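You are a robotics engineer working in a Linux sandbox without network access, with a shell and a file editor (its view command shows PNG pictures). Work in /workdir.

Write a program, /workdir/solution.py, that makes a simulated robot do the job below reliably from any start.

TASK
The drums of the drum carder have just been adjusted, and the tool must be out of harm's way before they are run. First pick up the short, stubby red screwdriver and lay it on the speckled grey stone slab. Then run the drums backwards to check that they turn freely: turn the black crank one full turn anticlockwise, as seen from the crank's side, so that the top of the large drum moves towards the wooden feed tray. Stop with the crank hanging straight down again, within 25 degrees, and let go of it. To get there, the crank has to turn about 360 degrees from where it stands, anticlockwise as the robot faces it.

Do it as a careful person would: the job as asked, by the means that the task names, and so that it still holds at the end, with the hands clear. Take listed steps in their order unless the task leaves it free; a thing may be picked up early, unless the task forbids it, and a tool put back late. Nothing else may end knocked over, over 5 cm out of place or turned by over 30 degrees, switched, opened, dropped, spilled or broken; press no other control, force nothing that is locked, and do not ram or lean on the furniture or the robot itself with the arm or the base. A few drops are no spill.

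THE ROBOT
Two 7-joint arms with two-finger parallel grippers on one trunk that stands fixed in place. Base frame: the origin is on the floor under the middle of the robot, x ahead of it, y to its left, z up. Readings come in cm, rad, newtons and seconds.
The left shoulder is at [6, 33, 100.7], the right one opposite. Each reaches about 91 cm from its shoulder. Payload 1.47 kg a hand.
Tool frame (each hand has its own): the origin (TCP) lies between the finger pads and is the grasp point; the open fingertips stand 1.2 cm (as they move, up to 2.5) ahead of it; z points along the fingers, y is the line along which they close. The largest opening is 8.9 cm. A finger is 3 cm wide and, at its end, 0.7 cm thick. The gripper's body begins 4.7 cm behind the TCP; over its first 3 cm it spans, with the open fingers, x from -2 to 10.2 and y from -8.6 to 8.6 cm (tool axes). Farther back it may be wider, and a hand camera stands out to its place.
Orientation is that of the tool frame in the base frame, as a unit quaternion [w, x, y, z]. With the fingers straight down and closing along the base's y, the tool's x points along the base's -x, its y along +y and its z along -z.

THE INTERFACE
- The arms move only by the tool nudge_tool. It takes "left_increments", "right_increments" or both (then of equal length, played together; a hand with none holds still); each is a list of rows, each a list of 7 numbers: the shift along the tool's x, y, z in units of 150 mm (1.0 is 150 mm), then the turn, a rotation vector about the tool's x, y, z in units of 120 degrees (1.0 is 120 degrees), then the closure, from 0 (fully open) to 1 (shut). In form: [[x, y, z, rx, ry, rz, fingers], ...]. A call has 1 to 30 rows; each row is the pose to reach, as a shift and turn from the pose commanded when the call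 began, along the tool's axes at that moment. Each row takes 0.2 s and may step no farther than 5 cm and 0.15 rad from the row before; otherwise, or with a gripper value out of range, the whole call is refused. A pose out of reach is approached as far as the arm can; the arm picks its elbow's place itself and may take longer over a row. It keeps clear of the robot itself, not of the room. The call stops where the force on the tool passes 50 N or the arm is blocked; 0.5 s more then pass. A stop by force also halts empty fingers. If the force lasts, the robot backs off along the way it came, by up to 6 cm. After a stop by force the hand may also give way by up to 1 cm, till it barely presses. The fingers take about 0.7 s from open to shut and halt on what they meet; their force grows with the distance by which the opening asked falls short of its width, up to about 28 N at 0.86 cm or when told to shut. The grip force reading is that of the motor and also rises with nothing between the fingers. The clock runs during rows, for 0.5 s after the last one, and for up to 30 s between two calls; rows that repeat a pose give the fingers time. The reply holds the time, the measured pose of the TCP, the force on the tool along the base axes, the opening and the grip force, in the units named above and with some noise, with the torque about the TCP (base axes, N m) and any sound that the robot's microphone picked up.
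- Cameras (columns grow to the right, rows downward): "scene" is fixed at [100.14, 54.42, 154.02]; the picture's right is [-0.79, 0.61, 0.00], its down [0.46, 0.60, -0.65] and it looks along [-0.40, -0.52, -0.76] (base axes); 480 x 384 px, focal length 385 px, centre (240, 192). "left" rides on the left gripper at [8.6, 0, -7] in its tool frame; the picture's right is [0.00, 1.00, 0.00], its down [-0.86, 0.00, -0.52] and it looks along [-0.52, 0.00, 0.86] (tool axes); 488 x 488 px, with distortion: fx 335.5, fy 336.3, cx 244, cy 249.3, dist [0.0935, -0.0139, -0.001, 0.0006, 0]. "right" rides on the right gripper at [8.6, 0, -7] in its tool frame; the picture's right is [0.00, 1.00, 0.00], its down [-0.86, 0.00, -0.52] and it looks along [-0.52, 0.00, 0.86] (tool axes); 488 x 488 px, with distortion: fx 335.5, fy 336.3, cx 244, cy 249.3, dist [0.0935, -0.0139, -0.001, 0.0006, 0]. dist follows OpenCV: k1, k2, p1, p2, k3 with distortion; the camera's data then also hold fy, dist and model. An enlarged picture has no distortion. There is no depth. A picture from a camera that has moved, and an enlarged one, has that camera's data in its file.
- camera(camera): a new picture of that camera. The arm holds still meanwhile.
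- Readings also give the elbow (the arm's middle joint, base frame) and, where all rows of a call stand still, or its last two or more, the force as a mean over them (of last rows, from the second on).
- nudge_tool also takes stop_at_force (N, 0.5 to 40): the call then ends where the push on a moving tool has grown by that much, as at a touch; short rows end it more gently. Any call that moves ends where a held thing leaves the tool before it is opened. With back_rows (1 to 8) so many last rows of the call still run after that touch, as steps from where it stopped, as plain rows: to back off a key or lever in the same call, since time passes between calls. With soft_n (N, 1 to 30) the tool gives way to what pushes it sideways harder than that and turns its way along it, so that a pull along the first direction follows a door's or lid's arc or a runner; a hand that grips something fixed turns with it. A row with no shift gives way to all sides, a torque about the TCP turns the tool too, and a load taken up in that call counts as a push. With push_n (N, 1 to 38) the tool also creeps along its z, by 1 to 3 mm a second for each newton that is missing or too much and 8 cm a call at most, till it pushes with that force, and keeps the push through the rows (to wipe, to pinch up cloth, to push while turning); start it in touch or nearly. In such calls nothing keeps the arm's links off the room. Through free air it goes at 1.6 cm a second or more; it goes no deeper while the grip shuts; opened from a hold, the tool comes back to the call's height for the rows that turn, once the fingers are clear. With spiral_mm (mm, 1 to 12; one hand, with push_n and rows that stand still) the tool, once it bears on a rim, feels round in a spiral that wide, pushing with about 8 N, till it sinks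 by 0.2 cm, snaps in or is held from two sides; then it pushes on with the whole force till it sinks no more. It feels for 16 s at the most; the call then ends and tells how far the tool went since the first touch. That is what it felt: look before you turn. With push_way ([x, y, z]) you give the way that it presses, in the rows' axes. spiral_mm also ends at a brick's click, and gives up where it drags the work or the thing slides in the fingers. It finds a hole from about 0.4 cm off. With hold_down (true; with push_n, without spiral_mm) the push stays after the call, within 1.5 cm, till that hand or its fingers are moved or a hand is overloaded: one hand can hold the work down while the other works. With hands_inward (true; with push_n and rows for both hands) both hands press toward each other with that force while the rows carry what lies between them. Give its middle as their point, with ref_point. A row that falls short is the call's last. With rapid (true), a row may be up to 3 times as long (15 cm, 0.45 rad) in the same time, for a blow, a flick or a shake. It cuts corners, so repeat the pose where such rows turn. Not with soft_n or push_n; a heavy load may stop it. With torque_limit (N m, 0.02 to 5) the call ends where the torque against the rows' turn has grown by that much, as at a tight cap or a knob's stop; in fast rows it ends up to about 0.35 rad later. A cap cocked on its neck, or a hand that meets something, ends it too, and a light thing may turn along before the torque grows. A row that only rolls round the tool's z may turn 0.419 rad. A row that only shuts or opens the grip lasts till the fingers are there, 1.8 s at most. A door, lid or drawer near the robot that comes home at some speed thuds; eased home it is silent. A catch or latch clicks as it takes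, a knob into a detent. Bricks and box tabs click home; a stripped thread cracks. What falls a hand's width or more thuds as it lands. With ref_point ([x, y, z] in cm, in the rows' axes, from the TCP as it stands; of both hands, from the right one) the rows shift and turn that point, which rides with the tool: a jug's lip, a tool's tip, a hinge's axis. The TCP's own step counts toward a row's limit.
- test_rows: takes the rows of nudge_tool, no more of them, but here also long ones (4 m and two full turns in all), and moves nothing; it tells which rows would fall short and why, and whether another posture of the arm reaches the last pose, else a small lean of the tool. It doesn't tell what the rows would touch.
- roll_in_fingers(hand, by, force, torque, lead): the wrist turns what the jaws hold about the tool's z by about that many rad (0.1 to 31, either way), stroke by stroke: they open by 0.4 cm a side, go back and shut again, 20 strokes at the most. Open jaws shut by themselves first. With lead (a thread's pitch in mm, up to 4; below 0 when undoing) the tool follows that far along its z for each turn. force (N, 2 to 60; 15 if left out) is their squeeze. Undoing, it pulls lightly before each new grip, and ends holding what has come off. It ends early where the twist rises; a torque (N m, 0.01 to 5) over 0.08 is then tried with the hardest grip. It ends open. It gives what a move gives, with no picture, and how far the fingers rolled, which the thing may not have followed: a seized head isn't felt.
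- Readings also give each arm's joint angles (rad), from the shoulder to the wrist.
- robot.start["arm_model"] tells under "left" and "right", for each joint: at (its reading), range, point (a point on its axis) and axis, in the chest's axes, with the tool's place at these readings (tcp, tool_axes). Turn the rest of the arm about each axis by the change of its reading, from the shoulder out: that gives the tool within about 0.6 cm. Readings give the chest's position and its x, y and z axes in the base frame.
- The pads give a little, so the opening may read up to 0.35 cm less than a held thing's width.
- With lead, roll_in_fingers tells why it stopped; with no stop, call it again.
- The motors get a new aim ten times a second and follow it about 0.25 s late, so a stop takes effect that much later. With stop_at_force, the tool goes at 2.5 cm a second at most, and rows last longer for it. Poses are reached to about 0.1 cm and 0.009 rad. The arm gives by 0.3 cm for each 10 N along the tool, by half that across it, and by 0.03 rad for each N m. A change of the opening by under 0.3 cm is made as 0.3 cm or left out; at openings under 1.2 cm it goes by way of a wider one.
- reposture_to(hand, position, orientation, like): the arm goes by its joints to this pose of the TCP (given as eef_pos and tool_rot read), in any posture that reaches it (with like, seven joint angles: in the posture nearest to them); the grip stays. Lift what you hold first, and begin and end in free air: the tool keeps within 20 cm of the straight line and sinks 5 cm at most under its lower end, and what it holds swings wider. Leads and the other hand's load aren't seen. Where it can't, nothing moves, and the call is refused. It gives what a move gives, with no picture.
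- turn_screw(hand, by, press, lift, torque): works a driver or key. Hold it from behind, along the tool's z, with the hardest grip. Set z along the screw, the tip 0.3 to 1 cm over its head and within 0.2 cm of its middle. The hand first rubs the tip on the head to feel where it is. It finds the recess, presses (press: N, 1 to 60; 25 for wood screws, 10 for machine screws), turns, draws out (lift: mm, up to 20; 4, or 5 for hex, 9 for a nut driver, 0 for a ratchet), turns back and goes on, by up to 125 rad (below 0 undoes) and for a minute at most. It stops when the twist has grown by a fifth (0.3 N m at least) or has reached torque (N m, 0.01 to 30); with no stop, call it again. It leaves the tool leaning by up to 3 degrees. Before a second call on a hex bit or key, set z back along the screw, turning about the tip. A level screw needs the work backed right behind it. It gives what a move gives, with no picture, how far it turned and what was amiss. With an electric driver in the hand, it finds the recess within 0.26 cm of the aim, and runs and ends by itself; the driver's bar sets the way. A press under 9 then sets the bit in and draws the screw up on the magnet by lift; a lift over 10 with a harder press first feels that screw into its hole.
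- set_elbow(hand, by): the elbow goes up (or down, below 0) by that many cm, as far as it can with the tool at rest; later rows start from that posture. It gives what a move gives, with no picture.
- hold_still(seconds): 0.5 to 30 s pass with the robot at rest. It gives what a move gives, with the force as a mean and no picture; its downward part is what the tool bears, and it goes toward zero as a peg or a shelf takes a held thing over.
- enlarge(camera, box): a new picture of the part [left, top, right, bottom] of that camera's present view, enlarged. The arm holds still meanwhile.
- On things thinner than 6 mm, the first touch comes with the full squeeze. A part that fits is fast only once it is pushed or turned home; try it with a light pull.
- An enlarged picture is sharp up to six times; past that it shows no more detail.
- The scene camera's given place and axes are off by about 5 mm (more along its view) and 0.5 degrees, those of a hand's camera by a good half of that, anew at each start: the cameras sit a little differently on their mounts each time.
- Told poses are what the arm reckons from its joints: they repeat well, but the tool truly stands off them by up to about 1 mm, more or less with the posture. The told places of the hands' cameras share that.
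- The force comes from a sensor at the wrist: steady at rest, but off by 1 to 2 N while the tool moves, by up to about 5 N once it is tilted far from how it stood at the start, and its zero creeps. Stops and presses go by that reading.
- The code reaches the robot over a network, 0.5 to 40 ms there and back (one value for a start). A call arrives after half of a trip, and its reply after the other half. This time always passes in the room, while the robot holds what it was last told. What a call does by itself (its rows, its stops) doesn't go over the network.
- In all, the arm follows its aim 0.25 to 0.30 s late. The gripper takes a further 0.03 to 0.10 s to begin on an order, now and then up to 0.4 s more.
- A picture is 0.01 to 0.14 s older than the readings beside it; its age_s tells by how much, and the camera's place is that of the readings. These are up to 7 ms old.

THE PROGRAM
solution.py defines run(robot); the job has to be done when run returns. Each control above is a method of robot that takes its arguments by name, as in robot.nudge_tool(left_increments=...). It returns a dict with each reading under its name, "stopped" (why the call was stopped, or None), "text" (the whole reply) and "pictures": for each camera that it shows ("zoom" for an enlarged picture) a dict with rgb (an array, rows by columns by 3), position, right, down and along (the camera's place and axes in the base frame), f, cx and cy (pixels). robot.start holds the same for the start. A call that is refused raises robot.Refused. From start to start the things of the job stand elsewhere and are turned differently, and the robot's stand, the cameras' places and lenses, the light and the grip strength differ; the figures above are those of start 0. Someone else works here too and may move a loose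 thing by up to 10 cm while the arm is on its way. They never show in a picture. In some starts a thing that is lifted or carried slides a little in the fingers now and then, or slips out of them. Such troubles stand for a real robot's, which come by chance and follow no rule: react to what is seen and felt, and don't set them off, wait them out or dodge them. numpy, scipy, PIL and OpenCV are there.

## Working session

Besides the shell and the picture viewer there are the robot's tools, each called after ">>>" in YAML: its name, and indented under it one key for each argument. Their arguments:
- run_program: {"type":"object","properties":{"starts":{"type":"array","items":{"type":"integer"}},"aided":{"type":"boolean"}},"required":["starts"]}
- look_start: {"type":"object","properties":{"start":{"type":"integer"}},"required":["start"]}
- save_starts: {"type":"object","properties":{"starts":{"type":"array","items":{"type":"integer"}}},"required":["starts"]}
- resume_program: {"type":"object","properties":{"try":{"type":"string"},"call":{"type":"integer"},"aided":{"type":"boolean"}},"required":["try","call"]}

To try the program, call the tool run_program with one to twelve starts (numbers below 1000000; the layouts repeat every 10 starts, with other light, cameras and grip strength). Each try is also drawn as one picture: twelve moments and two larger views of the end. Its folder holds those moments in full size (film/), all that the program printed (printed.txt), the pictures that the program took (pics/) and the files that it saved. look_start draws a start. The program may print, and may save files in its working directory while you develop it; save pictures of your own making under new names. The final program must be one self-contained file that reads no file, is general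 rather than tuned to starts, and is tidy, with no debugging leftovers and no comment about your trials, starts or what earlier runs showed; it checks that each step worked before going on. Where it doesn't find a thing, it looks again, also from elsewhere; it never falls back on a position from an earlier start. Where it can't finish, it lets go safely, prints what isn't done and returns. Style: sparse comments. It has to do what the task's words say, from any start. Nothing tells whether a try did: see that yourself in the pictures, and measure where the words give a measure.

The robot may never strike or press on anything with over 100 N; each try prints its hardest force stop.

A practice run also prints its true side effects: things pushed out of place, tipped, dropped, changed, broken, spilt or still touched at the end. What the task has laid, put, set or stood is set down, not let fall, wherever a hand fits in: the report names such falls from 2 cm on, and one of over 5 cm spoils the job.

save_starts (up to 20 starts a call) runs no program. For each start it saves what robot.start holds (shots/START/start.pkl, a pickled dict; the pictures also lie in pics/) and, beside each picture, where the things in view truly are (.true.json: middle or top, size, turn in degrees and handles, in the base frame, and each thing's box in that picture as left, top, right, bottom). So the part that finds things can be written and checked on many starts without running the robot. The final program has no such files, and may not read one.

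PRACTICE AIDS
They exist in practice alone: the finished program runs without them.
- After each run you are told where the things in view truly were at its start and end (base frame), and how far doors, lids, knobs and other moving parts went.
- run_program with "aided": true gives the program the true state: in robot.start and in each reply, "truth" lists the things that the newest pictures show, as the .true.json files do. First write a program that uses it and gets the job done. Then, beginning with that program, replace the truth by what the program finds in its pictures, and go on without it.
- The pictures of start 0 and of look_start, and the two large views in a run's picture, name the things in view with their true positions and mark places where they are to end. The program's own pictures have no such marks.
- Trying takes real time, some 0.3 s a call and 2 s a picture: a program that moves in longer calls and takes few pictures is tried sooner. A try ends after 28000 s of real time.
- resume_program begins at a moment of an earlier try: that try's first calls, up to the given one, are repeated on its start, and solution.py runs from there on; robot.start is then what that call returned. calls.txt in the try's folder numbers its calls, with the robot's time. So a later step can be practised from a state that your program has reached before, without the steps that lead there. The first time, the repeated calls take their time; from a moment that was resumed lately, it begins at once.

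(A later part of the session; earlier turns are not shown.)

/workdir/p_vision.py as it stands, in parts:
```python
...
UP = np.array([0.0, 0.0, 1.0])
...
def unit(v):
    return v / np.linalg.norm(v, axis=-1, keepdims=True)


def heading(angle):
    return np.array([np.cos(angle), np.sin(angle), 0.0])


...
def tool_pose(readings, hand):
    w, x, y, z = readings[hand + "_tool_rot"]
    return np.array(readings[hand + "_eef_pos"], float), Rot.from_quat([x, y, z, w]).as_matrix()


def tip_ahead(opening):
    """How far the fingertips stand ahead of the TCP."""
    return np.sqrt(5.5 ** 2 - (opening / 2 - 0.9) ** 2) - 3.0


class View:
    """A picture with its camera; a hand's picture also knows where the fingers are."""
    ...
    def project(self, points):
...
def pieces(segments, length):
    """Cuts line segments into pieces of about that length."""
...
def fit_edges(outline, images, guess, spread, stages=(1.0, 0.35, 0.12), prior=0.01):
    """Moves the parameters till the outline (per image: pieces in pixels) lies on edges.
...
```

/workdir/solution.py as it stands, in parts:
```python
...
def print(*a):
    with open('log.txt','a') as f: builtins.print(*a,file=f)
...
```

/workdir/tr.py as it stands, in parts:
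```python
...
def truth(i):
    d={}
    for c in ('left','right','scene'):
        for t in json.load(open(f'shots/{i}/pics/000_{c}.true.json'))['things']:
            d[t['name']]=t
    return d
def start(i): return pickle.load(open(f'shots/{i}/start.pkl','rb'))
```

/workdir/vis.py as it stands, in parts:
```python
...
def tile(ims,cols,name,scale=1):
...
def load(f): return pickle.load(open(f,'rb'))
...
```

```bash
cd /workdir && cat t4.py geo.py vis.py tr.py lib0.py t3.py
```

```text
from p_vision import *
from vis import load, tile
from tr import *
def finger_edges(w,hx=1.6,th=0.75,dz=0):
    h,t=w/2,tip_ahead(w)+dz
    seg=[((1.1,h,t),(-1.1,h,t)),((-hx,h,t-0.6),(-hx,h,t-3.0)),((hx,h+th,t-0.5),(hx,h+th,t-1.2)),((hx-0.12,h+0.1,t-0.1),(hx-0.12,h+th-0.1,t-0.1))]
    e=pieces(seg,0.7); return np.vstack([e,e*[1,-1,1]])
def draw(v,E,s=3):
    im=cv2.resize(np.clip(v.rgb**0.6*9,0,255).astype(np.uint8),None,fx=s,fy=s,interpolation=cv2.INTER_CUBIC)
    for a,b in E: cv2.line(im,tuple(np.rint((a+.5)*s).astype(int)),tuple(np.rint((b+.5)*s).astype(int)),(0,255,0),1)
    return im
def calib(views):
    def outline(m):
        out=[]
        for v in views:
            v.mount=m; p,R=v.tool; out.append(v.project(finger_edges(v.opening)@R.T+p))
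        return out
    m,q=fit_edges(outline,[v.log for v in views],np.zeros(3),[0.35]*3); outline(m); return m,q
if __name__=='__main__':
  ims=[]
  for i in (0,1,2,3,4,5,6,7,8,10,11,12):
    s=start(i); r=[]
    vs=[View(s['pictures']['left'],tool_pose(s,'left'),s['left_width'],np.zeros(3))]
    for n in ('first','pre0'):
        o=load(f'runs/005_start{i}/{n}.pkl'); vs.append(View(o['pic'],tool_pose(o['last'],'left'),o['last']['left_width'],np.zeros(3)))
    for v in vs: m,q=calib([v]); r+= [np.round(m,2),round(q,2)]
    print(i,*r)
    if i in (1,):
        for v in vs[1:]:
            p,R=v.tool; ims.append(draw(v,v.project(finger_edges(v.opening)@R.T+p))[780:])
  tile(ims,1,'v/z.png')
import numpy as np
from scipy.spatial.transform import Rotation as Rot
def boxpts(x,y,z,n=0.6):
    g=[np.linspace(lo,hi,max(2,int(np.ceil(abs(hi-lo)/n))+1)) for lo,hi in (x,y,z)]
    I=np.stack(np.meshgrid(*[np.arange(len(v)) for v in g],indexing='ij'),-1).reshape(-1,3)
    edge=sum((I[:,k]==0)|(I[:,k]==len(g[k])-1) for k in range(3))
    I=I[edge>=2]
    return np.column_stack([g[k][I[:,k]] for k in range(3)])
def tipz(w): return 5.5*np.sqrt(1-((w/2-0.9)/5.5)**2)-3.0
def gripper(w):
    h=w/2; tip=tipz(w); th=np.arcsin((h-0.9)/5.5)+np.radians(23.5)
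    el=np.array([3.5+5.7*np.sin(th),-9.35+5.7*np.cos(th)])
    F=[boxpts((-1.6,1.6),(h,h+0.75),(tip-4,tip)),boxpts((-0.9,0.9),(h+0.75,h+1.4),(tip-4,tip-0.9))]
    for p,q,x in (((h+1.5,tip-4.0),el,0.8),(el,(4.5,-9),0.6),((h+1.5,tip-4.0),(h+1.5,tip-5.2),1.5)):
        for s in np.linspace(0,1,9):
            y,z=np.array(p)*(1-s)+np.array(q)*s
            F.append([[x,y,z],[-x,y,z]])
    F=np.vstack(F); F=np.vstack([F,F*[1,-1,1]])
    B=[boxpts((-x,x),(-y,y),(z,z),1.0) for z,x,y in ((-4.7,2.0,4.6),(-5.3,2.2,5.1),(-6.3,2.3,5.1),(-7.3,2.45,5.1),(-8.3,2.6,5.1),(-9.5,2.8,5.0),(-11,3.0,4.8),(-13,3.4,4.6),(-15,3.7,4.2))]
    B+=[boxpts((-5.5,-3),(-1.7,1.7),(-12,-8.2),1),boxpts((7.4,10.9),(-1.4,1.4),(-10,-6.4),1.5)]
    t=np.linspace(0,2*np.pi,16,endpoint=False)
    B+=[np.column_stack([4.2*np.cos(t),4.2*np.sin(t),0*t+z]) for z in (-17,-20,-23,-26)]
    return F,np.vstack(B)
def sbox(P,lo,hi):
    d=np.maximum(np.array(lo)-P,P-np.array(hi))
    return np.linalg.norm(np.maximum(d,0),axis=-1)+np.minimum(d.max(-1),0)
def scyl(P,a0,a1,b,z,r):
    d=np.stack([np.hypot(P[...,1]-b,P[...,2]-z)-r,np.maximum(a0-P[...,0],P[...,0]-a1)],-1)
    return np.linalg.norm(np.maximum(d,0),axis=-1)+np.minimum(d.max(-1),0)
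def parts(P):
    wall=np.maximum(sbox(P,(3.1,-11,84),(4.6,28.2,89.3)),np.minimum(P[...,2]-86.5,((P[...,1]-20.3)*2.8+(P[...,2]-89.3)*3.5)/4.48))
    return dict(lip=sbox(P,(3.1,26.8,84),(31,28.2,86.5)),wall=wall,cap=sbox(P,(2.7,10,89),(5.2,19.8,93.0)),
      small=scyl(P,5,28,13.6,88.9,4.4),large=scyl(P,5,28,0,90,10),pulley=scyl(P,27.3,29,13.6,88.9,8.8),far=sbox(P,(29.4,-11,84),(31,28.2,86.5)),block=sbox(P,(3.1,-6.7,84),(4.6,6.6,93.5)))
import pickle, numpy as np, cv2, json, glob
from PIL import Image
from scipy.spatial.transform import Rotation as Rot
def proj(c,P):
    d=np.atleast_2d(np.array(P,float))-np.array(c['position']); z=d@np.array(c['along'])
    x=(d@np.array(c['right']))/z; y=(d@np.array(c['down']))/z
    if 'dist' in c:
        k1,k2,p1,p2,k3=c['dist']; r2=x*x+y*y; g=1+k1*r2+k2*r2*r2+k3*r2**3
        x,y=x*g+2*p1*x*y+p2*(r2+2*x*x),y*g+p1*(r2+2*y*y)+2*p2*x*y
    return np.column_stack([c['cx']+c['f']*x,c['cy']+c.get('fy',c['f'])*y])
def rectify(c,o,u,v,ur,vr,s=20,grid=1):
    U,V=np.meshgrid(np.arange(ur[0],ur[1],1/s),np.arange(vr[0],vr[1],1/s))
    P=np.array(o)+U[...,None]*np.array(u)+V[...,None]*np.array(v)
    m=proj(c,P.reshape(-1,3)).reshape(U.shape+(2,)).astype(np.float32)-0.5
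    im=cv2.remap(c['rgb'],m[...,0],m[...,1],cv2.INTER_CUBIC)
    if grid:
        ov=im.copy()
        for k in range(int(np.ceil(ur[0])),int(ur[1])+1):
            if k%grid: continue
            x=int((k-ur[0])*s); cv2.line(ov,(x,0),(x,im.shape[0]),(0,255,0) if k%5 else (0,255,255),1)
        for k in range(int(np.ceil(vr[0])),int(vr[1])+1):
            if k%grid: continue
            y=int((k-vr[0])*s); cv2.line(ov,(0,y),(im.shape[1],y),(0,255,0) if k%5 else (0,255,255),1)
        im=cv2.addWeighted(im,0.75,ov,0.25,0)
        for k in range(int(np.ceil(ur[0])),int(ur[1])+1):
            if k%5==0: cv2.putText(im,str(k),(int((k-ur[0])*s)+2,12),0,0.45,(0,255,255),1)
        for k in range(int(np.ceil(vr[0])),int(vr[1])+1):
            if k%5==0: cv2.putText(im,str(k),(2,int((k-vr[0])*s)-2),0,0.45,(0,255,255),1)
    return im
def tile(ims,cols,name,scale=1):
    h=max(i.shape[0] for i in ims);w=max(i.shape[1] for i in ims)
    rows=(len(ims)+cols-1)//cols
    out=np.zeros((rows*h,cols*w,3),np.uint8)
    for k,i in enumerate(ims):
        if i.ndim==2: i=np.dstack([i]*3)
        out[k//cols*h:k//cols*h+i.shape[0],k%cols*w:k%cols*w+i.shape[1]]=i
    if scale!=1: out=cv2.resize(out,None,fx=scale,fy=scale,interpolation=cv2.INTER_CUBIC if scale>1 else cv2.INTER_AREA)
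    Image.fromarray(out).save(name)
def load(f): return pickle.load(open(f,'rb'))
def pose(l,h):
    w,x,y,z=l[h+'_tool_rot']; return np.array(l[h+'_eef_pos']),Rot.from_quat([x,y,z,w]).as_matrix()
def loadpic(png):
    c=json.load(open(png[:-4]+'.json')); c={k:(np.array(v) if isinstance(v,list) else v) for k,v in c.items()}
    c['rgb']=np.array(Image.open(png).convert('RGB')); return c
import json,pickle,numpy as np
def truth(i):
    d={}
    for c in ('left','right','scene'):
        for t in json.load(open(f'shots/{i}/pics/000_{c}.true.json'))['things']:
            d[t['name']]=t
    return d
def start(i): return pickle.load(open(f'shots/{i}/start.pkl','rb'))
import numpy as np, cv2, pickle
from scipy.spatial.transform import Rotation as Rot
UP=np.array([0,0,1.])
def unit(v):
    v=np.array(v,float); return v/np.linalg.norm(v)
def frame(z,y):
    z=unit(z); y=np.array(y,float); y=unit(y-z*(y@z))
    return np.column_stack([np.cross(y,z),y,z])
def quat(R):
    x,y,z,w=Rot.from_matrix(R).as_quat(); return [w,x,y,z]
class Bot:
    def __init__(s,robot):
        s.r=robot; s.last=robot.start; s.grip={'left':0.,'right':0.}; s.n=0
    def pose(s,h):
        w,x,y,z=s.last[h+'_tool_rot']
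        return np.array(s.last[h+'_eef_pos']),Rot.from_quat([x,y,z,w]).as_matrix()
    def go(s,h,p=None,R=None,grip=None,step=4.0,turn=0.13,hold=0,**kw):
        p0,R0=s.pose(h)
        p=p0 if p is None else np.array(p,float); R=R0 if R is None else R
        if grip is not None: s.grip[h]=grip
        d=R0.T@(p-p0); w=Rot.from_matrix(R0.T@R).as_rotvec()
        n=max(1,int(np.ceil(max(np.linalg.norm(d)/step,np.linalg.norm(w)/turn))))
        rows=[list(np.r_[d*k/n/15,w*k/n/np.radians(120),s.grip[h]]) for k in range(1,n+1)]
        rows+=[rows[-1]]*hold
        s.last=s.r.nudge_tool(**{h+'_increments':[[float(v) for v in r] for r in rows]},**kw)
        pp,RR=s.pose(h)
        print('go',h,np.round(p,1),'err',np.round(np.linalg.norm(pp-p),2),np.round(Rot.from_matrix(RR.T@R).magnitude(),3),s.last['stopped'],s.last[h+'_joint angles'],s.last[h+'_width'],s.last[h+'_force'],s.last['clock'])
        return s.last
    def rep(s,h,p,R,like=None):
        kw={} if like is None else {'like':[float(v) for v in like]}
        s.last=s.r.reposture_to(hand=h,position=[float(v) for v in p],orientation=[float(v) for v in quat(R)],**kw)
        print('rep',h,s.last[h+'_eef_pos'],s.last[h+'_joint angles'],s.last['stopped'],s.last['clock'])
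    def snap(s,cam,name,box=None):
        o=s.r.camera(camera=cam) if box is None else s.r.enlarge(camera=cam,box=[int(v) for v in box])
        pic=o['pictures'][cam if box is None else 'zoom']
        pickle.dump({'pic':pic,'last':{k:v for k,v in s.last.items() if k not in('pictures',)},'truth':o.get('truth')},open(name+'.pkl','wb'))
        return pic
def proj(c,P):
    d=np.array(P)-c['position']; z=d@c['along']
    return np.array([c['cx']+c['f']*(d@c['right'])/z,c['cy']+c['f']*(d@c['down'])/z]).T
from geo import *
from scipy.ndimage import map_coordinates
import sys
g=[np.arange(-15,45,0.3),np.arange(-5,50,0.3),np.arange(80,112,0.3)]
G=np.stack(np.meshgrid(*g,indexing='ij'),-1)
D=np.min(list(parts(G).values()),0).astype(np.float32)
FL=sbox(G,(3.1,-11,84),(31,28.2,84.6)).astype(np.float32)
def look(D,P):
    I=np.rint((P-[-15,-5,80])/0.3).astype(int)
    return D[tuple(np.clip(I[...,k],0,D.shape[k]-1) for k in range(3))]
piv={'L0':(53,-15.6),'L1':(49.5,-5),'L2':(45.9,-15.6),'L3':(53,-8.5),'L9':(56.5,-12.1)}
A=np.array([1,-1])/2**.5;Bv=np.array([1,1])/2**.5
def margin(p,R,S):
    c=p-24.7*R[:,:,2]-S; ax=(c*R[:,:,2]).sum(1); rad=np.linalg.norm(c-ax[:,None]*R[:,:,2],axis=1)
    return 64.89-np.hypot(ax,rad-7.6)
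w=1.8
F,Bd=gripper(w); PTS=np.vstack([F,Bd])[::1]
def cands(mind=0.35):
    T,Y,L=[v.ravel() for v in np.meshgrid(np.arange(-60,80,5),np.arange(-45,46,7.5),np.arange(-30,46,5))]
    t=np.radians(T); z=0*t
    R0=np.stack([np.stack([np.cos(t),z,np.sin(t)],-1),np.stack([z,z-1,z],-1),np.stack([np.sin(t),z,-np.cos(t)],-1)],-1)
    Q=Rot.from_euler('z',-Y,degrees=True).as_matrix()@Rot.from_euler('x',-L,degrees=True).as_matrix()
    R=Q@R0; up=Q[:,:,2]
    c=np.column_stack([-1.6*np.sign(T),z,z+tipz(w)]); Rc=np.einsum('nij,nj->ni',R,c)
    low=(R[:,2,:]@F.T).min(1)-Rc[:,2]
    depth=(1.25+low)/up[:,2]
    off=-depth[:,None]*up-Rc
    ok=depth>mind
    return T[ok],Y[ok],L[ok],R[ok],off[ok],depth[ok]
T,Y,L,R,off,depth=cands()
P0=np.einsum('nij,kj->nki',R,PTS).astype(np.float32)+off[:,None]
print(len(T),PTS.shape)
res={}
for ca in (10,13,15.3,18,21,24):
  for cb in (19,20,21,22,23.3,25):
    for k,back in enumerate((3.8,2.5)):
      q=np.array([ca-back,cb,85.9])
      cl=np.minimum(look(D,P0+q).min(1),look(FL,P0[:,len(F):]+q).min(1))
      for Ln,v in piv.items():
        for h,sh in (('l',(6,33)),('r',(6,-33))):
          s=np.array(sh)-v; m=margin(off+q,R,np.array([s@A,s@Bv,100.7]))
          c=np.where(m>0.4,cl,-9); i=c.argmax()
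          key=(Ln,h,ca,cb)
          if key not in res or c[i]>res[key][0]: res[key]=(c[i],T[i],Y[i],L[i])
for Ln in piv:
  print(Ln)
  for ca in (10,13,15.3,18,21,24):
    print('%5.1f'%ca,' | '.join('%4.1f %3d %3d %3d r%4.1f'%(res[Ln,'l',ca,cb]+(res[Ln,'r',ca,cb][0],)) for cb in (19,20,21,22,23.3,25)))
```

View /workdir/start0/pics/000_scene.png

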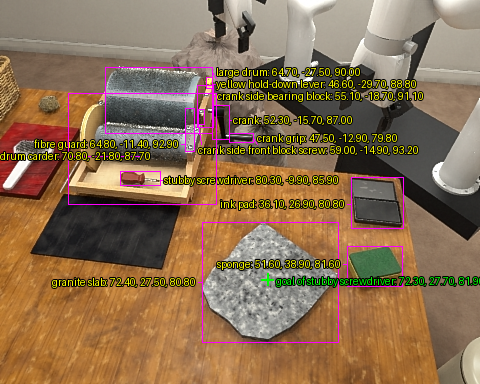

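```bash
cd /workdir && cat > t5.py <<'E'
from vis import *
from tr import *
ims=[]
for i in (0,1,2,3):
    s=start(i); ims+=[s['pictures'][c]['rgb'] for c in ('scene','left','right')]
tile(ims,3,'v/a.png')
ims=[]
for n in ('first','pre0','near','at','lift','over','down','after','R1','R2','end','mid'):
    ims.append(load(f'runs/005_start1/{n}.pkl')['pic']['rgb'])
tile(ims,4,'v/b.png')
E
python t5.py; nproc; ls runs
```

```text
2
002_start0
003_start7
004_start9
005_start0
005_start1
005_start10
005_start11
005_start12
005_start2
005_start3
005_start4
005_start5
005_start6
005_start7
005_start8
```

View /workdir/v/a.png

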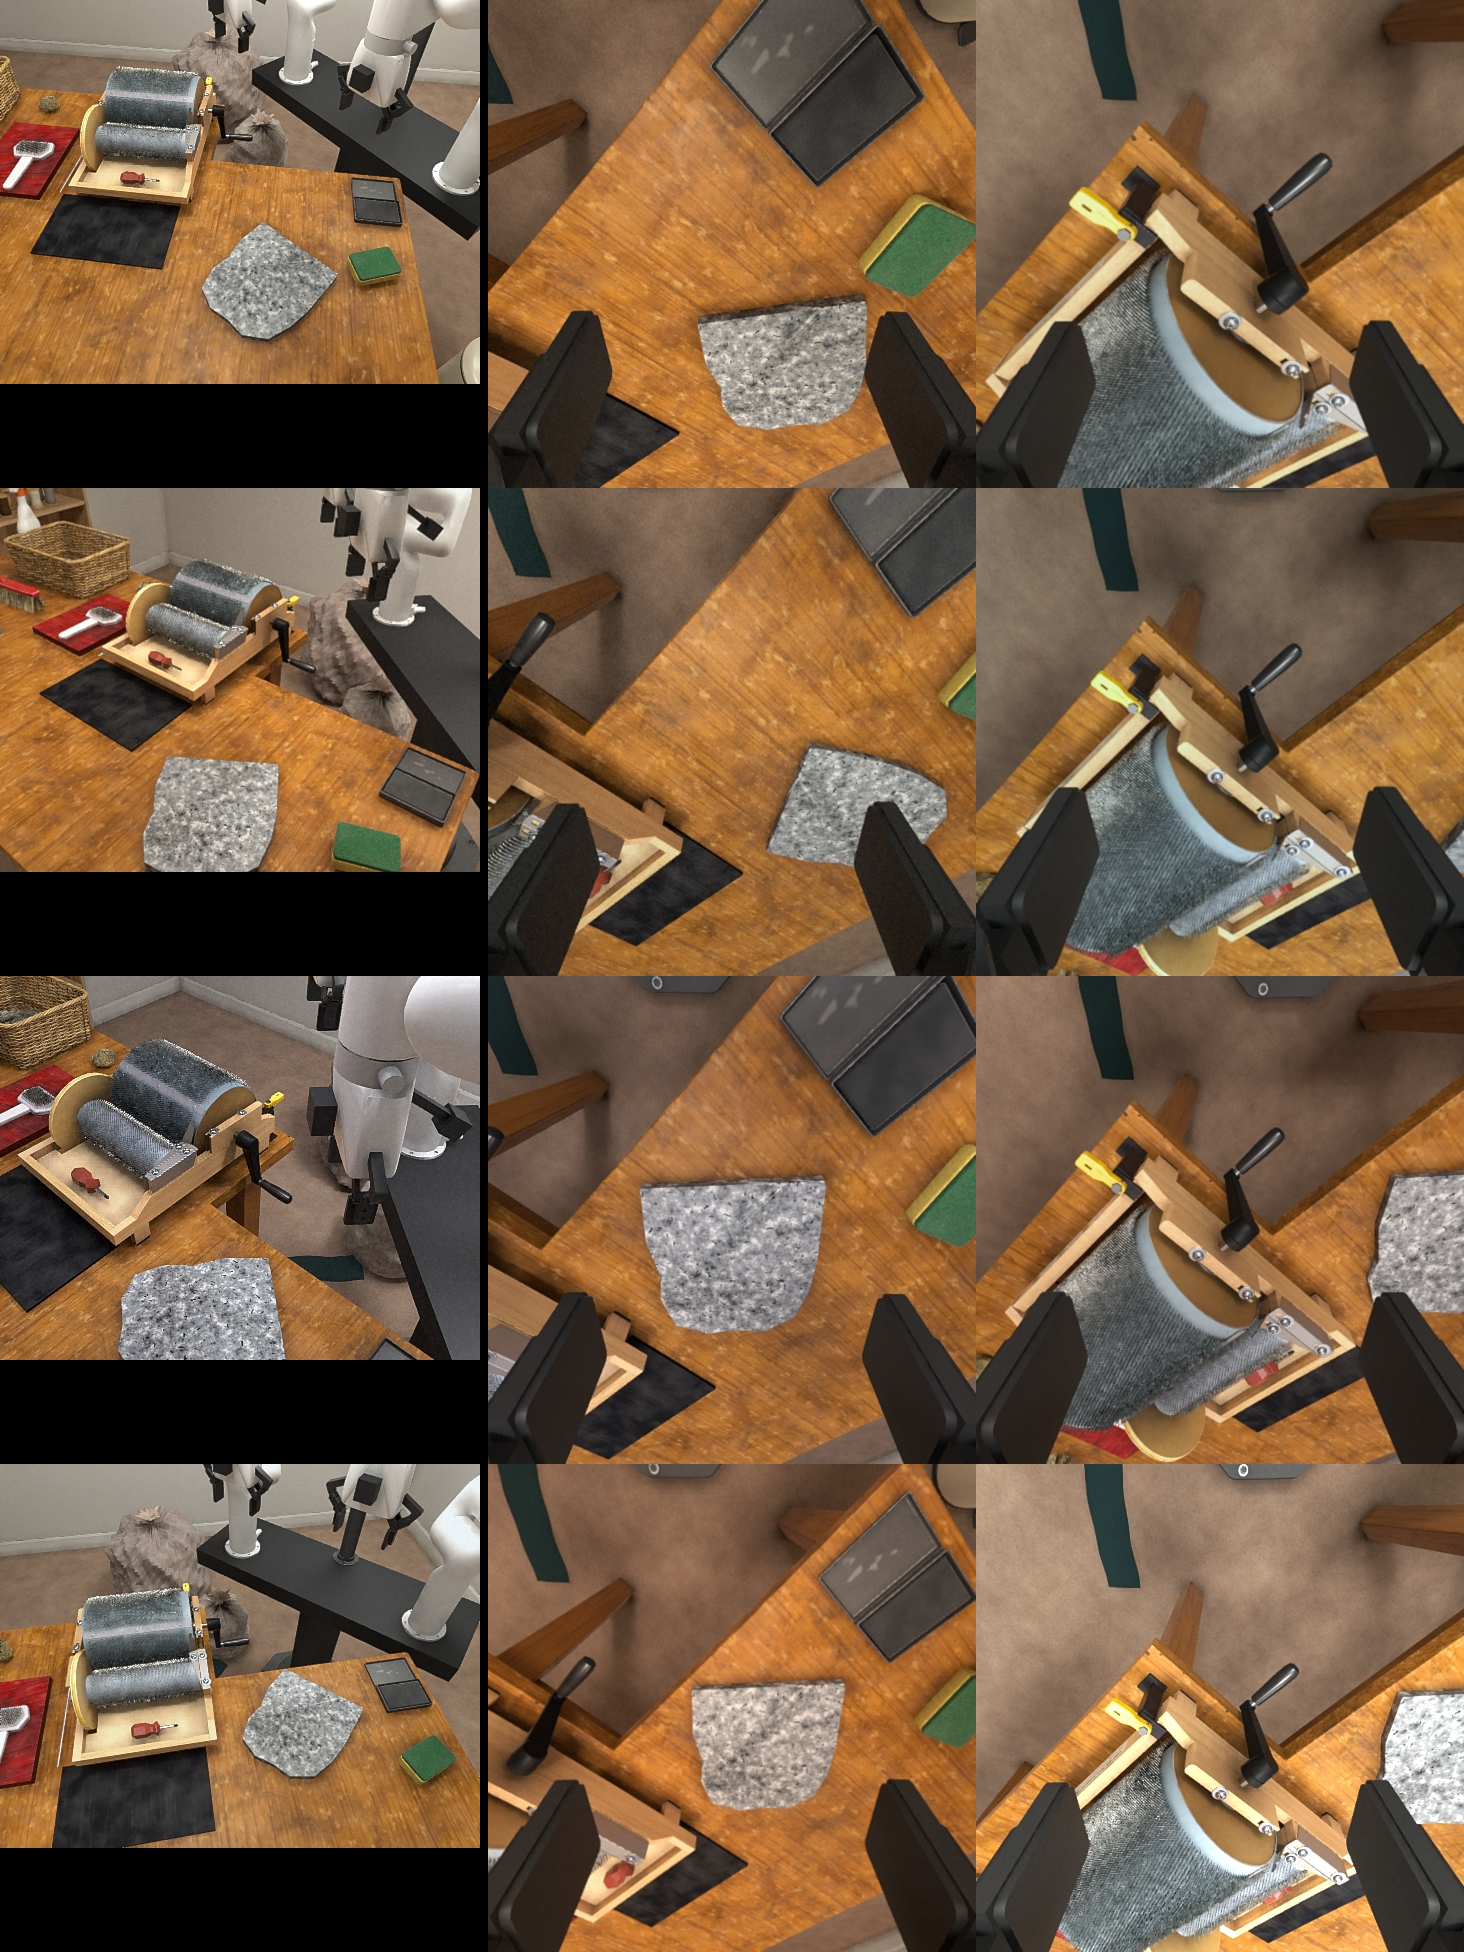

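View /workdir/v/b.png

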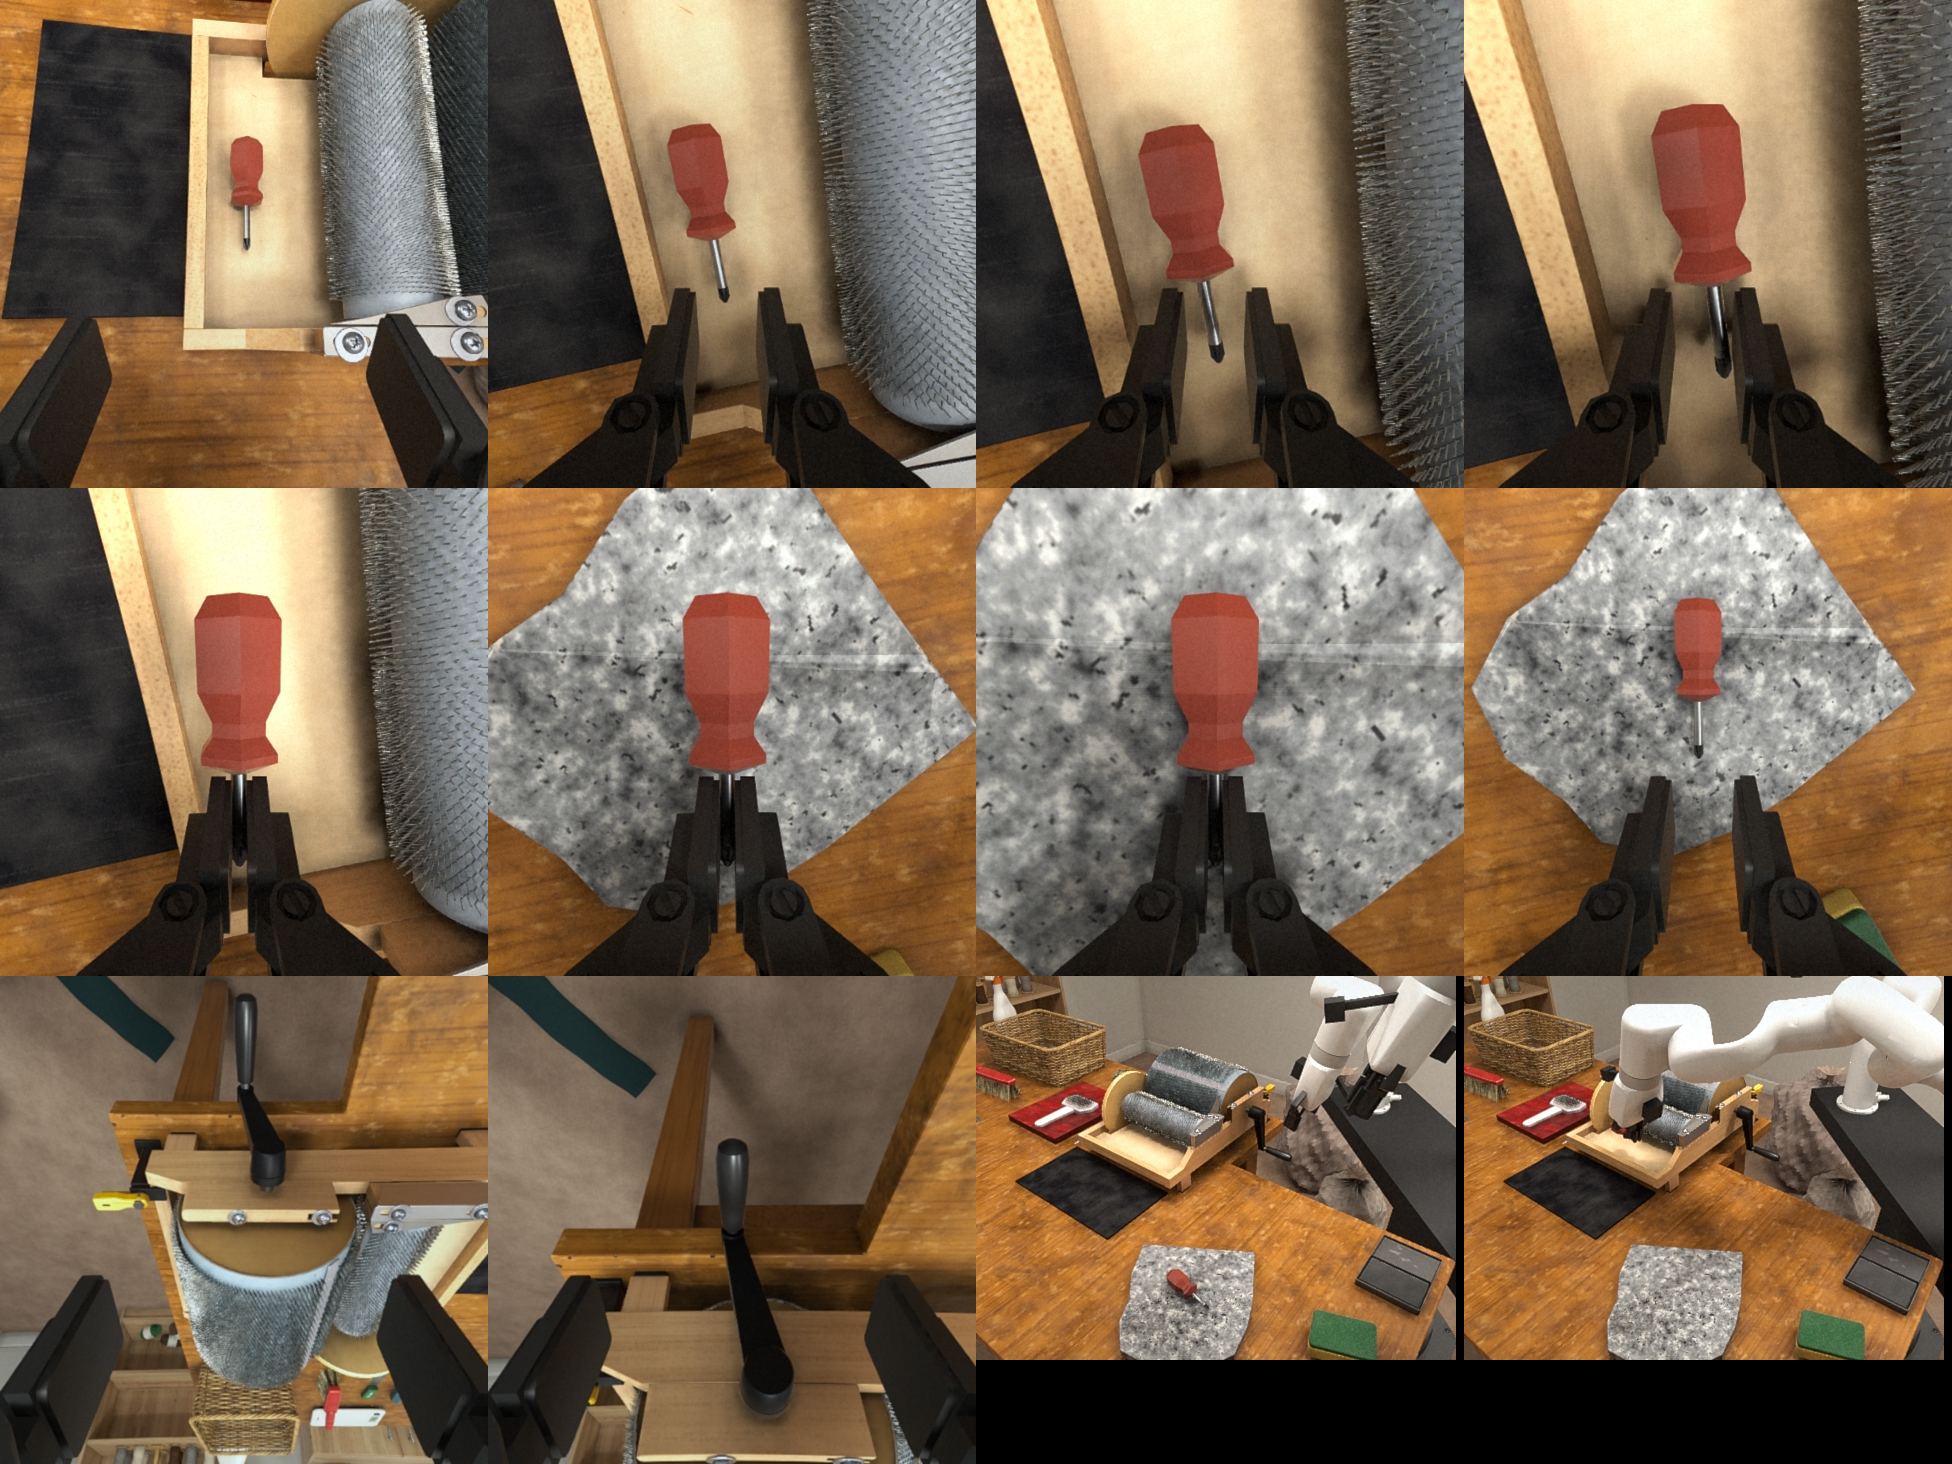

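```bash
cd /workdir && cat > t6.py <<'E'
from p_vision import *
from vis import load, tile
from tr import *
def enh(rgb,box,s=5):
    x0,y0,x1,y1=box
    return cv2.resize(np.clip(rgb[y0:y1,x0:x1].astype(float)**0.55*13,0,255).astype(np.uint8),None,fx=s,fy=s,interpolation=cv2.INTER_CUBIC)
ims=[enh(load('runs/005_start1/after.pkl')['pic']['rgb'],(140,270,340,470),4),enh(load('runs/005_start1/first.pkl')['pic']['rgb'],(0,288,200,488),4)]
tile(ims,2,'v/a.png')
E
python t6.py
```

```text
(no output)
```

View /workdir/v/a.png

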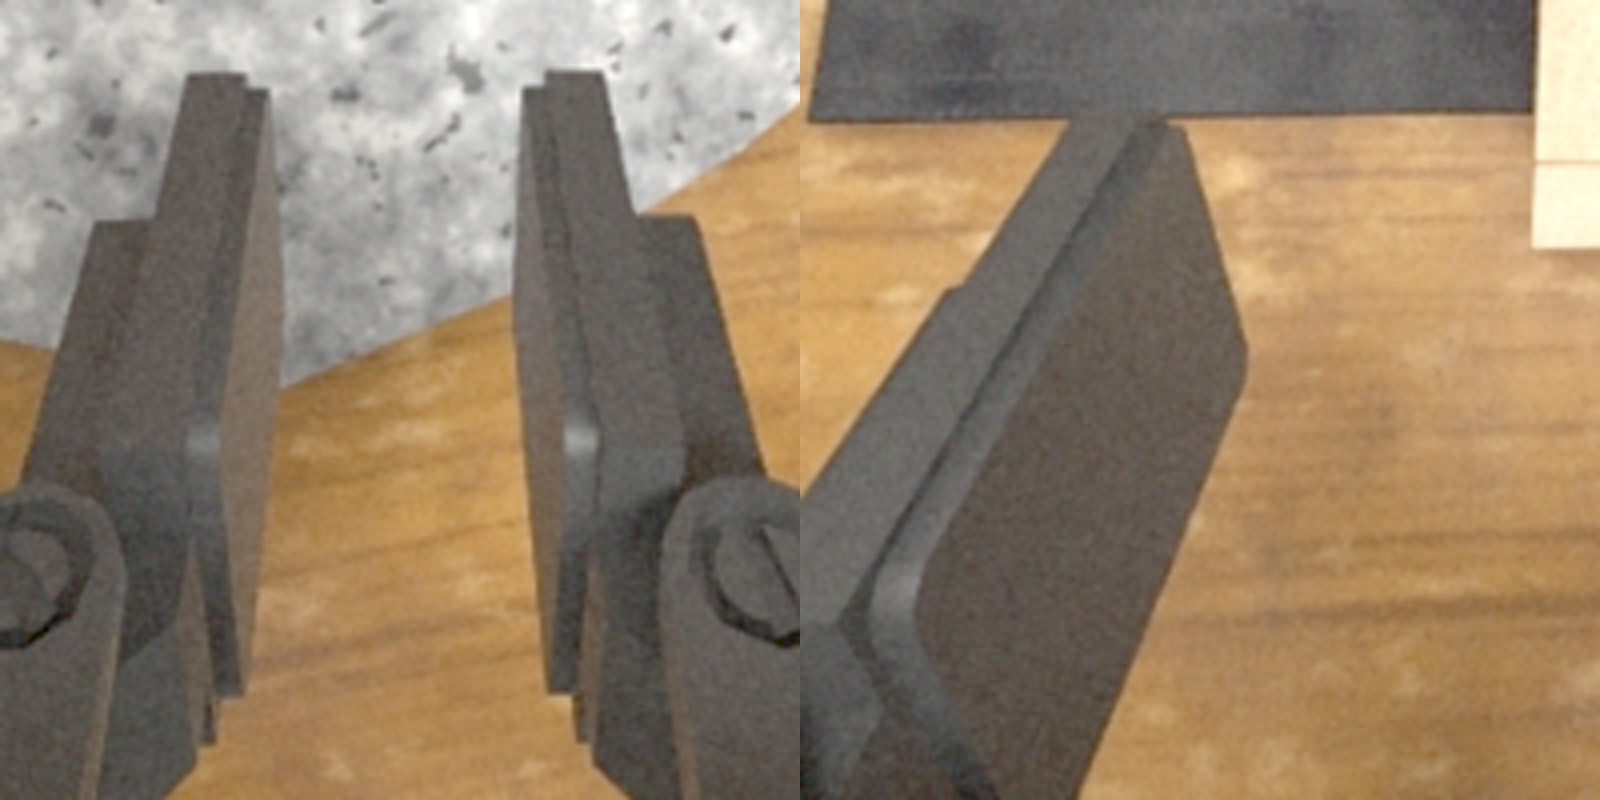

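>>> save_starts:
  starts: [20,21,22,23,24,25,26,27,28,29,30,31,32,33,34,35,36,37,38,39]

```text
shots/20: start.pkl, pics/000_scene.true.json, pics/000_right.true.json, pics/000_left.true.json
shots/21: start.pkl, pics/000_scene.true.json, pics/000_right.true.json, pics/000_left.true.json
shots/22: start.pkl, pics/000_scene.true.json, pics/000_right.true.json, pics/000_left.true.json
shots/23: start.pkl, pics/000_scene.true.json, pics/000_right.true.json, pics/000_left.true.json
shots/24: start.pkl, pics/000_scene.true.json, pics/000_right.true.json, pics/000_left.true.json
shots/25: start.pkl, pics/000_scene.true.json, pics/000_right.true.json, pics/000_left.true.json
shots/26: start.pkl, pics/000_scene.true.json, pics/000_right.true.json, pics/000_left.true.json
shots/27: start.pkl, pics/000_scene.true.json, pics/000_right.true.json, pics/000_left.true.json
shots/28: start.pkl, pics/000_scene.true.json, pics/000_right.true.json, pics/000_left.true.json
shots/29: start.pkl, pics/000_scene.true.json, pics/000_right.true.json, pics/000_left.true.json
shots/30: start.pkl, pics/000_scene.true.json, pics/000_right.true.json, pics/000_left.true.json
shots/31: start.pkl, pics/000_scene.true.json, pics/000_right.true.json, pics/000_left.true.json
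shots/32: start.pkl, pics/000_scene.true.json, pics/000_right.true.json, pics/000_left.true.json
shots/33: start.pkl, pics/000_scene.true.json, pics/000_right.true.json, pics/000_left.true.json
shots/34: start.pkl, pics/000_scene.true.json, pics/000_right.true.json, pics/000_left.true.json
shots/35: start.pkl, pics/000_scene.true.json, pics/000_right.true.json, pics/000_left.true.json
shots/36: start.pkl, pics/000_scene.true.json, pics/000_right.true.json, pics/000_left.true.json
shots/37: start.pkl, pics/000_scene.true.json, pics/000_right.true.json, pics/000_left.true.json
shots/38: start.pkl, pics/000_scene.true.json, pics/000_right.true.json, pics/000_left.true.json
shots/39: start.pkl, pics/000_scene.true.json, pics/000_right.true.json, pics/000_left.true.json
```

>>> save_starts:
  starts: [40,41,42,43,44,45,46,47,48,49,50,51,52,53,54,55,56,57,58,59]

```text
shots/40: start.pkl, pics/000_scene.true.json, pics/000_right.true.json, pics/000_left.true.json
shots/41: start.pkl, pics/000_scene.true.json, pics/000_right.true.json, pics/000_left.true.json
shots/42: start.pkl, pics/000_scene.true.json, pics/000_right.true.json, pics/000_left.true.json
shots/43: start.pkl, pics/000_scene.true.json, pics/000_right.true.json, pics/000_left.true.json
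shots/44: start.pkl, pics/000_scene.true.json, pics/000_right.true.json, pics/000_left.true.json
shots/45: start.pkl, pics/000_scene.true.json, pics/000_right.true.json, pics/000_left.true.json
shots/46: start.pkl, pics/000_scene.true.json, pics/000_right.true.json, pics/000_left.true.json
shots/47: start.pkl, pics/000_scene.true.json, pics/000_right.true.json, pics/000_left.true.json
shots/48: start.pkl, pics/000_scene.true.json, pics/000_right.true.json, pics/000_left.true.json
shots/49: start.pkl, pics/000_scene.true.json, pics/000_right.true.json, pics/000_left.true.json
shots/50: start.pkl, pics/000_scene.true.json, pics/000_right.true.json, pics/000_left.true.json
shots/51: start.pkl, pics/000_scene.true.json, pics/000_right.true.json, pics/000_left.true.json
shots/52: start.pkl, pics/000_scene.true.json, pics/000_right.true.json, pics/000_left.true.json
shots/53: start.pkl, pics/000_scene.true.json, pics/000_right.true.json, pics/000_left.true.json
shots/54: start.pkl, pics/000_scene.true.json, pics/000_right.true.json, pics/000_left.true.json
shots/55: start.pkl, pics/000_scene.true.json, pics/000_right.true.json, pics/000_left.true.json
shots/56: start.pkl, pics/000_scene.true.json, pics/000_right.true.json, pics/000_left.true.json
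shots/57: start.pkl, pics/000_scene.true.json, pics/000_right.true.json, pics/000_left.true.json
shots/58: start.pkl, pics/000_scene.true.json, pics/000_right.true.json, pics/000_left.true.json
shots/59: start.pkl, pics/000_scene.true.json, pics/000_right.true.json, pics/000_left.true.json
```

```bash
cd /workdir && cat > t7.py <<'E'
from p_vision import *
from vis import load, tile
from tr import *
from t4 import draw
def fe(w,hx=1.5,th=0.7,dz=0,dy=0,ox=1.5,outer=True):
    h,t=w/2+dy,tip_ahead(w)+dz
    seg=[((1.0,h,t),(-1.0,h,t)),((-hx,h,t-0.6),(-hx,h,t-3.0))]
    if outer: seg+=[((ox,h+th,t-0.5),(ox,h+th,t-1.2))]
    e=pieces(seg,0.6); return np.vstack([e,e*[1,-1,1]])
def calib(views,**k):
    def outline(m):
        out=[]
        for v in views:
            v.mount=m; p,R=v.tool; out.append(v.project(fe(v.opening,**k)@R.T+p))
        return out
    m,q=fit_edges(outline,[v.log for v in views],np.zeros(3),[0.35]*3); outline(m); return m,q
if __name__=='__main__':
  V=[]
  for i in range(60):
    s=start(i)
    for h in ('left','right'): V.append(View(s['pictures'][h],tool_pose(s,h),s[h+'_width'],np.zeros(3)))
  for k in (dict(outer=False),dict(outer=True,th=0.7),dict(outer=True,th=0.6)):
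    r=np.array([np.r_[calib([v],**k)] for v in V]); print(k,r.mean(0).round(3),r.std(0).round(3),r.min(0).round(2),r.max(0).round(2))
    if not k['outer']: r0=r
    else: print(' diff',(r-r0).mean(0).round(3),(r-r0).std(0).round(3))
  print(r0[::2].mean(0),r0[1::2].mean(0))
E
python t7.py
```

```text
{'outer': False} [-0.061 -0.001  0.129  0.992] [0.218 0.174 0.271 0.039] [-0.6  -0.52 -0.47  0.64] [0.49 0.38 0.74 1.  ]
{'outer': True, 'th': 0.7} [-0.063 -0.001  0.128  0.991] [0.219 0.174 0.27  0.044] [-0.62 -0.52 -0.47  0.56] [0.49 0.39 0.74 1.  ]
 diff [-0.002  0.    -0.001 -0.001] [0.009 0.002 0.004 0.01 ]
{'outer': True, 'th': 0.6} [-0.102 -0.002  0.129  0.988] [0.215 0.173 0.271 0.045] [-0.64 -0.51 -0.47  0.56] [0.44 0.38 0.74 1.  ]
 diff [-0.041 -0.     0.    -0.004] [0.012 0.003 0.005 0.022]
[-0.02542436 -0.00226843  0.12324018  0.99285714] [-9.60312021e-02 -4.96450505e-04  1.35078762e-01  9.90476190e-01]
```

```bash
cd /workdir && cat > t8.py <<'E'
from t7 import *
V=[]
for i in range(0,60):
    s=start(i)
    for h in ('left','right'): V.append(View(s['pictures'][h],tool_pose(s,h),s[h+'_width'],np.zeros(3)))
def vw(i,n,h='left'):
    o=load(f'runs/005_start{i}/{n}.pkl'); return View(o['pic'],tool_pose(o['last'],h),o['last'][h+'_width'],np.zeros(3))
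I=(1,2,4,5,6,7,8,10,11,12)
for k in (dict(dz=0),dict(dz=-0.1),dict(dz=-0.1,dy=0.02),dict(dz=-0.05,dy=0.02),dict(dz=-0.1,dy=-0.02)):
    r=np.array([np.r_[calib([v],**k)] for v in V]); print(k,r.mean(0).round(3))
    for n in ('first','after'):
        d=np.array([np.r_[calib([vw(i,n)],**k)]-r[2*i] for i in I]); print('   ',n,np.median(d,0).round(3),d.std(0).round(3),vw(1,n).opening)
E
python t8.py
```

```text
{'dz': 0} [-0.063 -0.001  0.128  0.991]
    first [ 0.004 -0.03  -0.014  0.   ] [0.037 0.057 0.033 0.019] 8.87
    after [ 0.038 -0.003  0.024 -0.062] [0.05  0.055 0.044 0.056] 2.2
{'dz': -0.1} [-0.063 -0.001  0.031  0.992]
    first [ 0.    -0.03  -0.014  0.   ] [0.037 0.058 0.031 0.019] 8.87
    after [ 0.035 -0.002  0.05  -0.062] [0.051 0.056 0.051 0.05 ] 2.2
{'dz': -0.1, 'dy': 0.02} [-0.025 -0.002 -0.005  0.991]
    first [-0.002 -0.028 -0.017  0.   ] [0.038 0.058 0.035 0.019] 8.87
    after [ 0.106 -0.    -0.04  -0.031] [0.046 0.056 0.046 0.041] 2.2
{'dz': -0.05, 'dy': 0.02} [-0.025 -0.001  0.043  0.991]
    first [-0.001 -0.029 -0.013  0.   ] [0.037 0.058 0.031 0.019] 8.87
    after [ 0.103 -0.003 -0.056 -0.031] [0.046 0.056 0.043 0.041] 2.2
{'dz': -0.1, 'dy': -0.02} [-0.1   -0.001  0.066  0.991]
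    first [-0.001 -0.03  -0.013  0.   ] [0.041 0.058 0.033 0.029] 8.87
    after [-0.054 -0.003  0.149  0.   ] [0.051 0.055 0.045 0.05 ] 2.2
```

```bash
cd /workdir && cat > dev.py <<'E'
from p_vision import *
from vis import load, tile
from tr import *
import t7, functools
@functools.lru_cache(None)
def mount(i,h):
    s=start(i); return t7.calib([View(s['pictures'][h],tool_pose(s,h),s[h+'_width'],np.zeros(3))],dz=-0.1)[0]
def vw(i,n,run='005'):
    o=load(f'runs/{run}_start{i}/{n}.pkl'); h='right' if n[0]=='R' else 'left'
    if o['pic']['rgb'].shape[0]!=488: v=View(o['pic'])
    else: v=View(o['pic'],tool_pose(o['last'],h),o['last'][h+'_width'],mount(i,h).copy())
    v.raw=o['pic']['rgb']; v.truth={t['name']:t for t in o['truth'] or []}; return v
def sv(i,h):
    s=start(i)
    v=View(s['pictures'][h]) if h=='scene' else View(s['pictures'][h],tool_pose(s,h),s[h+'_width'],mount(i,h).copy())
    v.raw=s['pictures'][h]['rgb']; return v
def rect(v,o,u,w,ur,vr,s=20,grid=1):
    U,V=np.meshgrid(np.arange(ur[0],ur[1],1/s),np.arange(vr[0],vr[1],1/s))
    m=v.project(np.array(o)+U[...,None]*np.array(u)+V[...,None]*np.array(w)).astype(np.float32)
    im=cv2.remap(v.raw,m,None,cv2.INTER_CUBIC); ov=im.copy()
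    for k in np.arange(np.ceil(ur[0]),ur[1],grid):
        x=int(round((k-ur[0])*s)); cv2.line(ov,(x,0),(x,im.shape[0]),(0,255,0) if k%5 else (0,255,255),1)
    for k in np.arange(np.ceil(vr[0]),vr[1],grid):
        y=int(round((k-vr[0])*s)); cv2.line(ov,(0,y),(im.shape[1],y),(0,255,0) if k%5 else (0,255,255),1)
    im=cv2.addWeighted(im,0.7,ov,0.3,0)
    for k in range(int(np.ceil(ur[0])),int(ur[1])+1):
        if k%5==0: cv2.putText(im,str(k),(int((k-ur[0])*s)+2,12),0,0.45,(0,255,255),1)
    for k in range(int(np.ceil(vr[0])),int(vr[1])+1):
        if k%5==0: cv2.putText(im,str(k),(2,int((k-vr[0])*s)-2),0,0.45,(0,255,255),1)
    return im
def draw(v,E,s=2,col=(0,255,0),im=None):
    if im is None: im=cv2.resize(v.raw,None,fx=s,fy=s,interpolation=cv2.INTER_CUBIC)
    for a,b in E: cv2.line(im,tuple(np.rint((a+.5)*s-.5).astype(int).tolist()),tuple(np.rint((b+.5)*s-.5).astype(int).tolist()),col,1)
    return im
A=unit(np.array([1.,-1,0]));B=unit(np.array([1.,1,0]))
def origin(i): return np.array(truth(i)['crank']['pivot'])*[1,1,0]
IDS=(0,1,2,3,4,5,6,7,8,10,11,12)
E
cat > t9.py <<'E'
from dev import *
ims=[]
print(vw(1,'pre0').truth['stubby screwdriver'])
for i,n in ((1,'near'),(2,'near'),(10,'pre0'),(4,'pre0'),(1,'after'),(7,'after')):
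    v=vw(i,n); t=v.truth['stubby screwdriver']; u=heading(np.radians(t['yaw']-180)); print(t['centre'],t['yaw'],t['tilt'],((v.eye-t['centre'])@np.column_stack([u,np.cross(UP,u),UP])).round(1))
    ims.append(rect(v,t['centre'],u,np.cross(u,UP),(-6,6),(-2.5,2.5),70,0.5))
tile(ims,2,'v/a.png')
E
python t9.py
```

```text
{'name': 'stubby screwdriver', 'centre': [76.8, 0.7, 85.9], 'size': [9.5, 3.1, 2.7], 'yaw': 135.0, 'tilt': 0, 'foot_top_z': [84.6, 87.3]}
[76.8, 0.7, 85.9] 135.0 0 [ 2.6 -0.3 13.2]
[73.2, -9.9, 85.9] 135.0 0 [ 1.6 -0.1 13.7]
[80.3, -9.9, 85.9] 135.0 0 [-5.7  2.9 19.4]
[80.3, -2.8, 85.9] 135.0 0 [-2.1  2.4 19.5]
[70.0, 38.2, 82.9] 125.0 0 [ 0.7  1.  21.2]
[55.3, 17.3, 82.9] 125.0 0 [-0.7  0.9 21.6]
```

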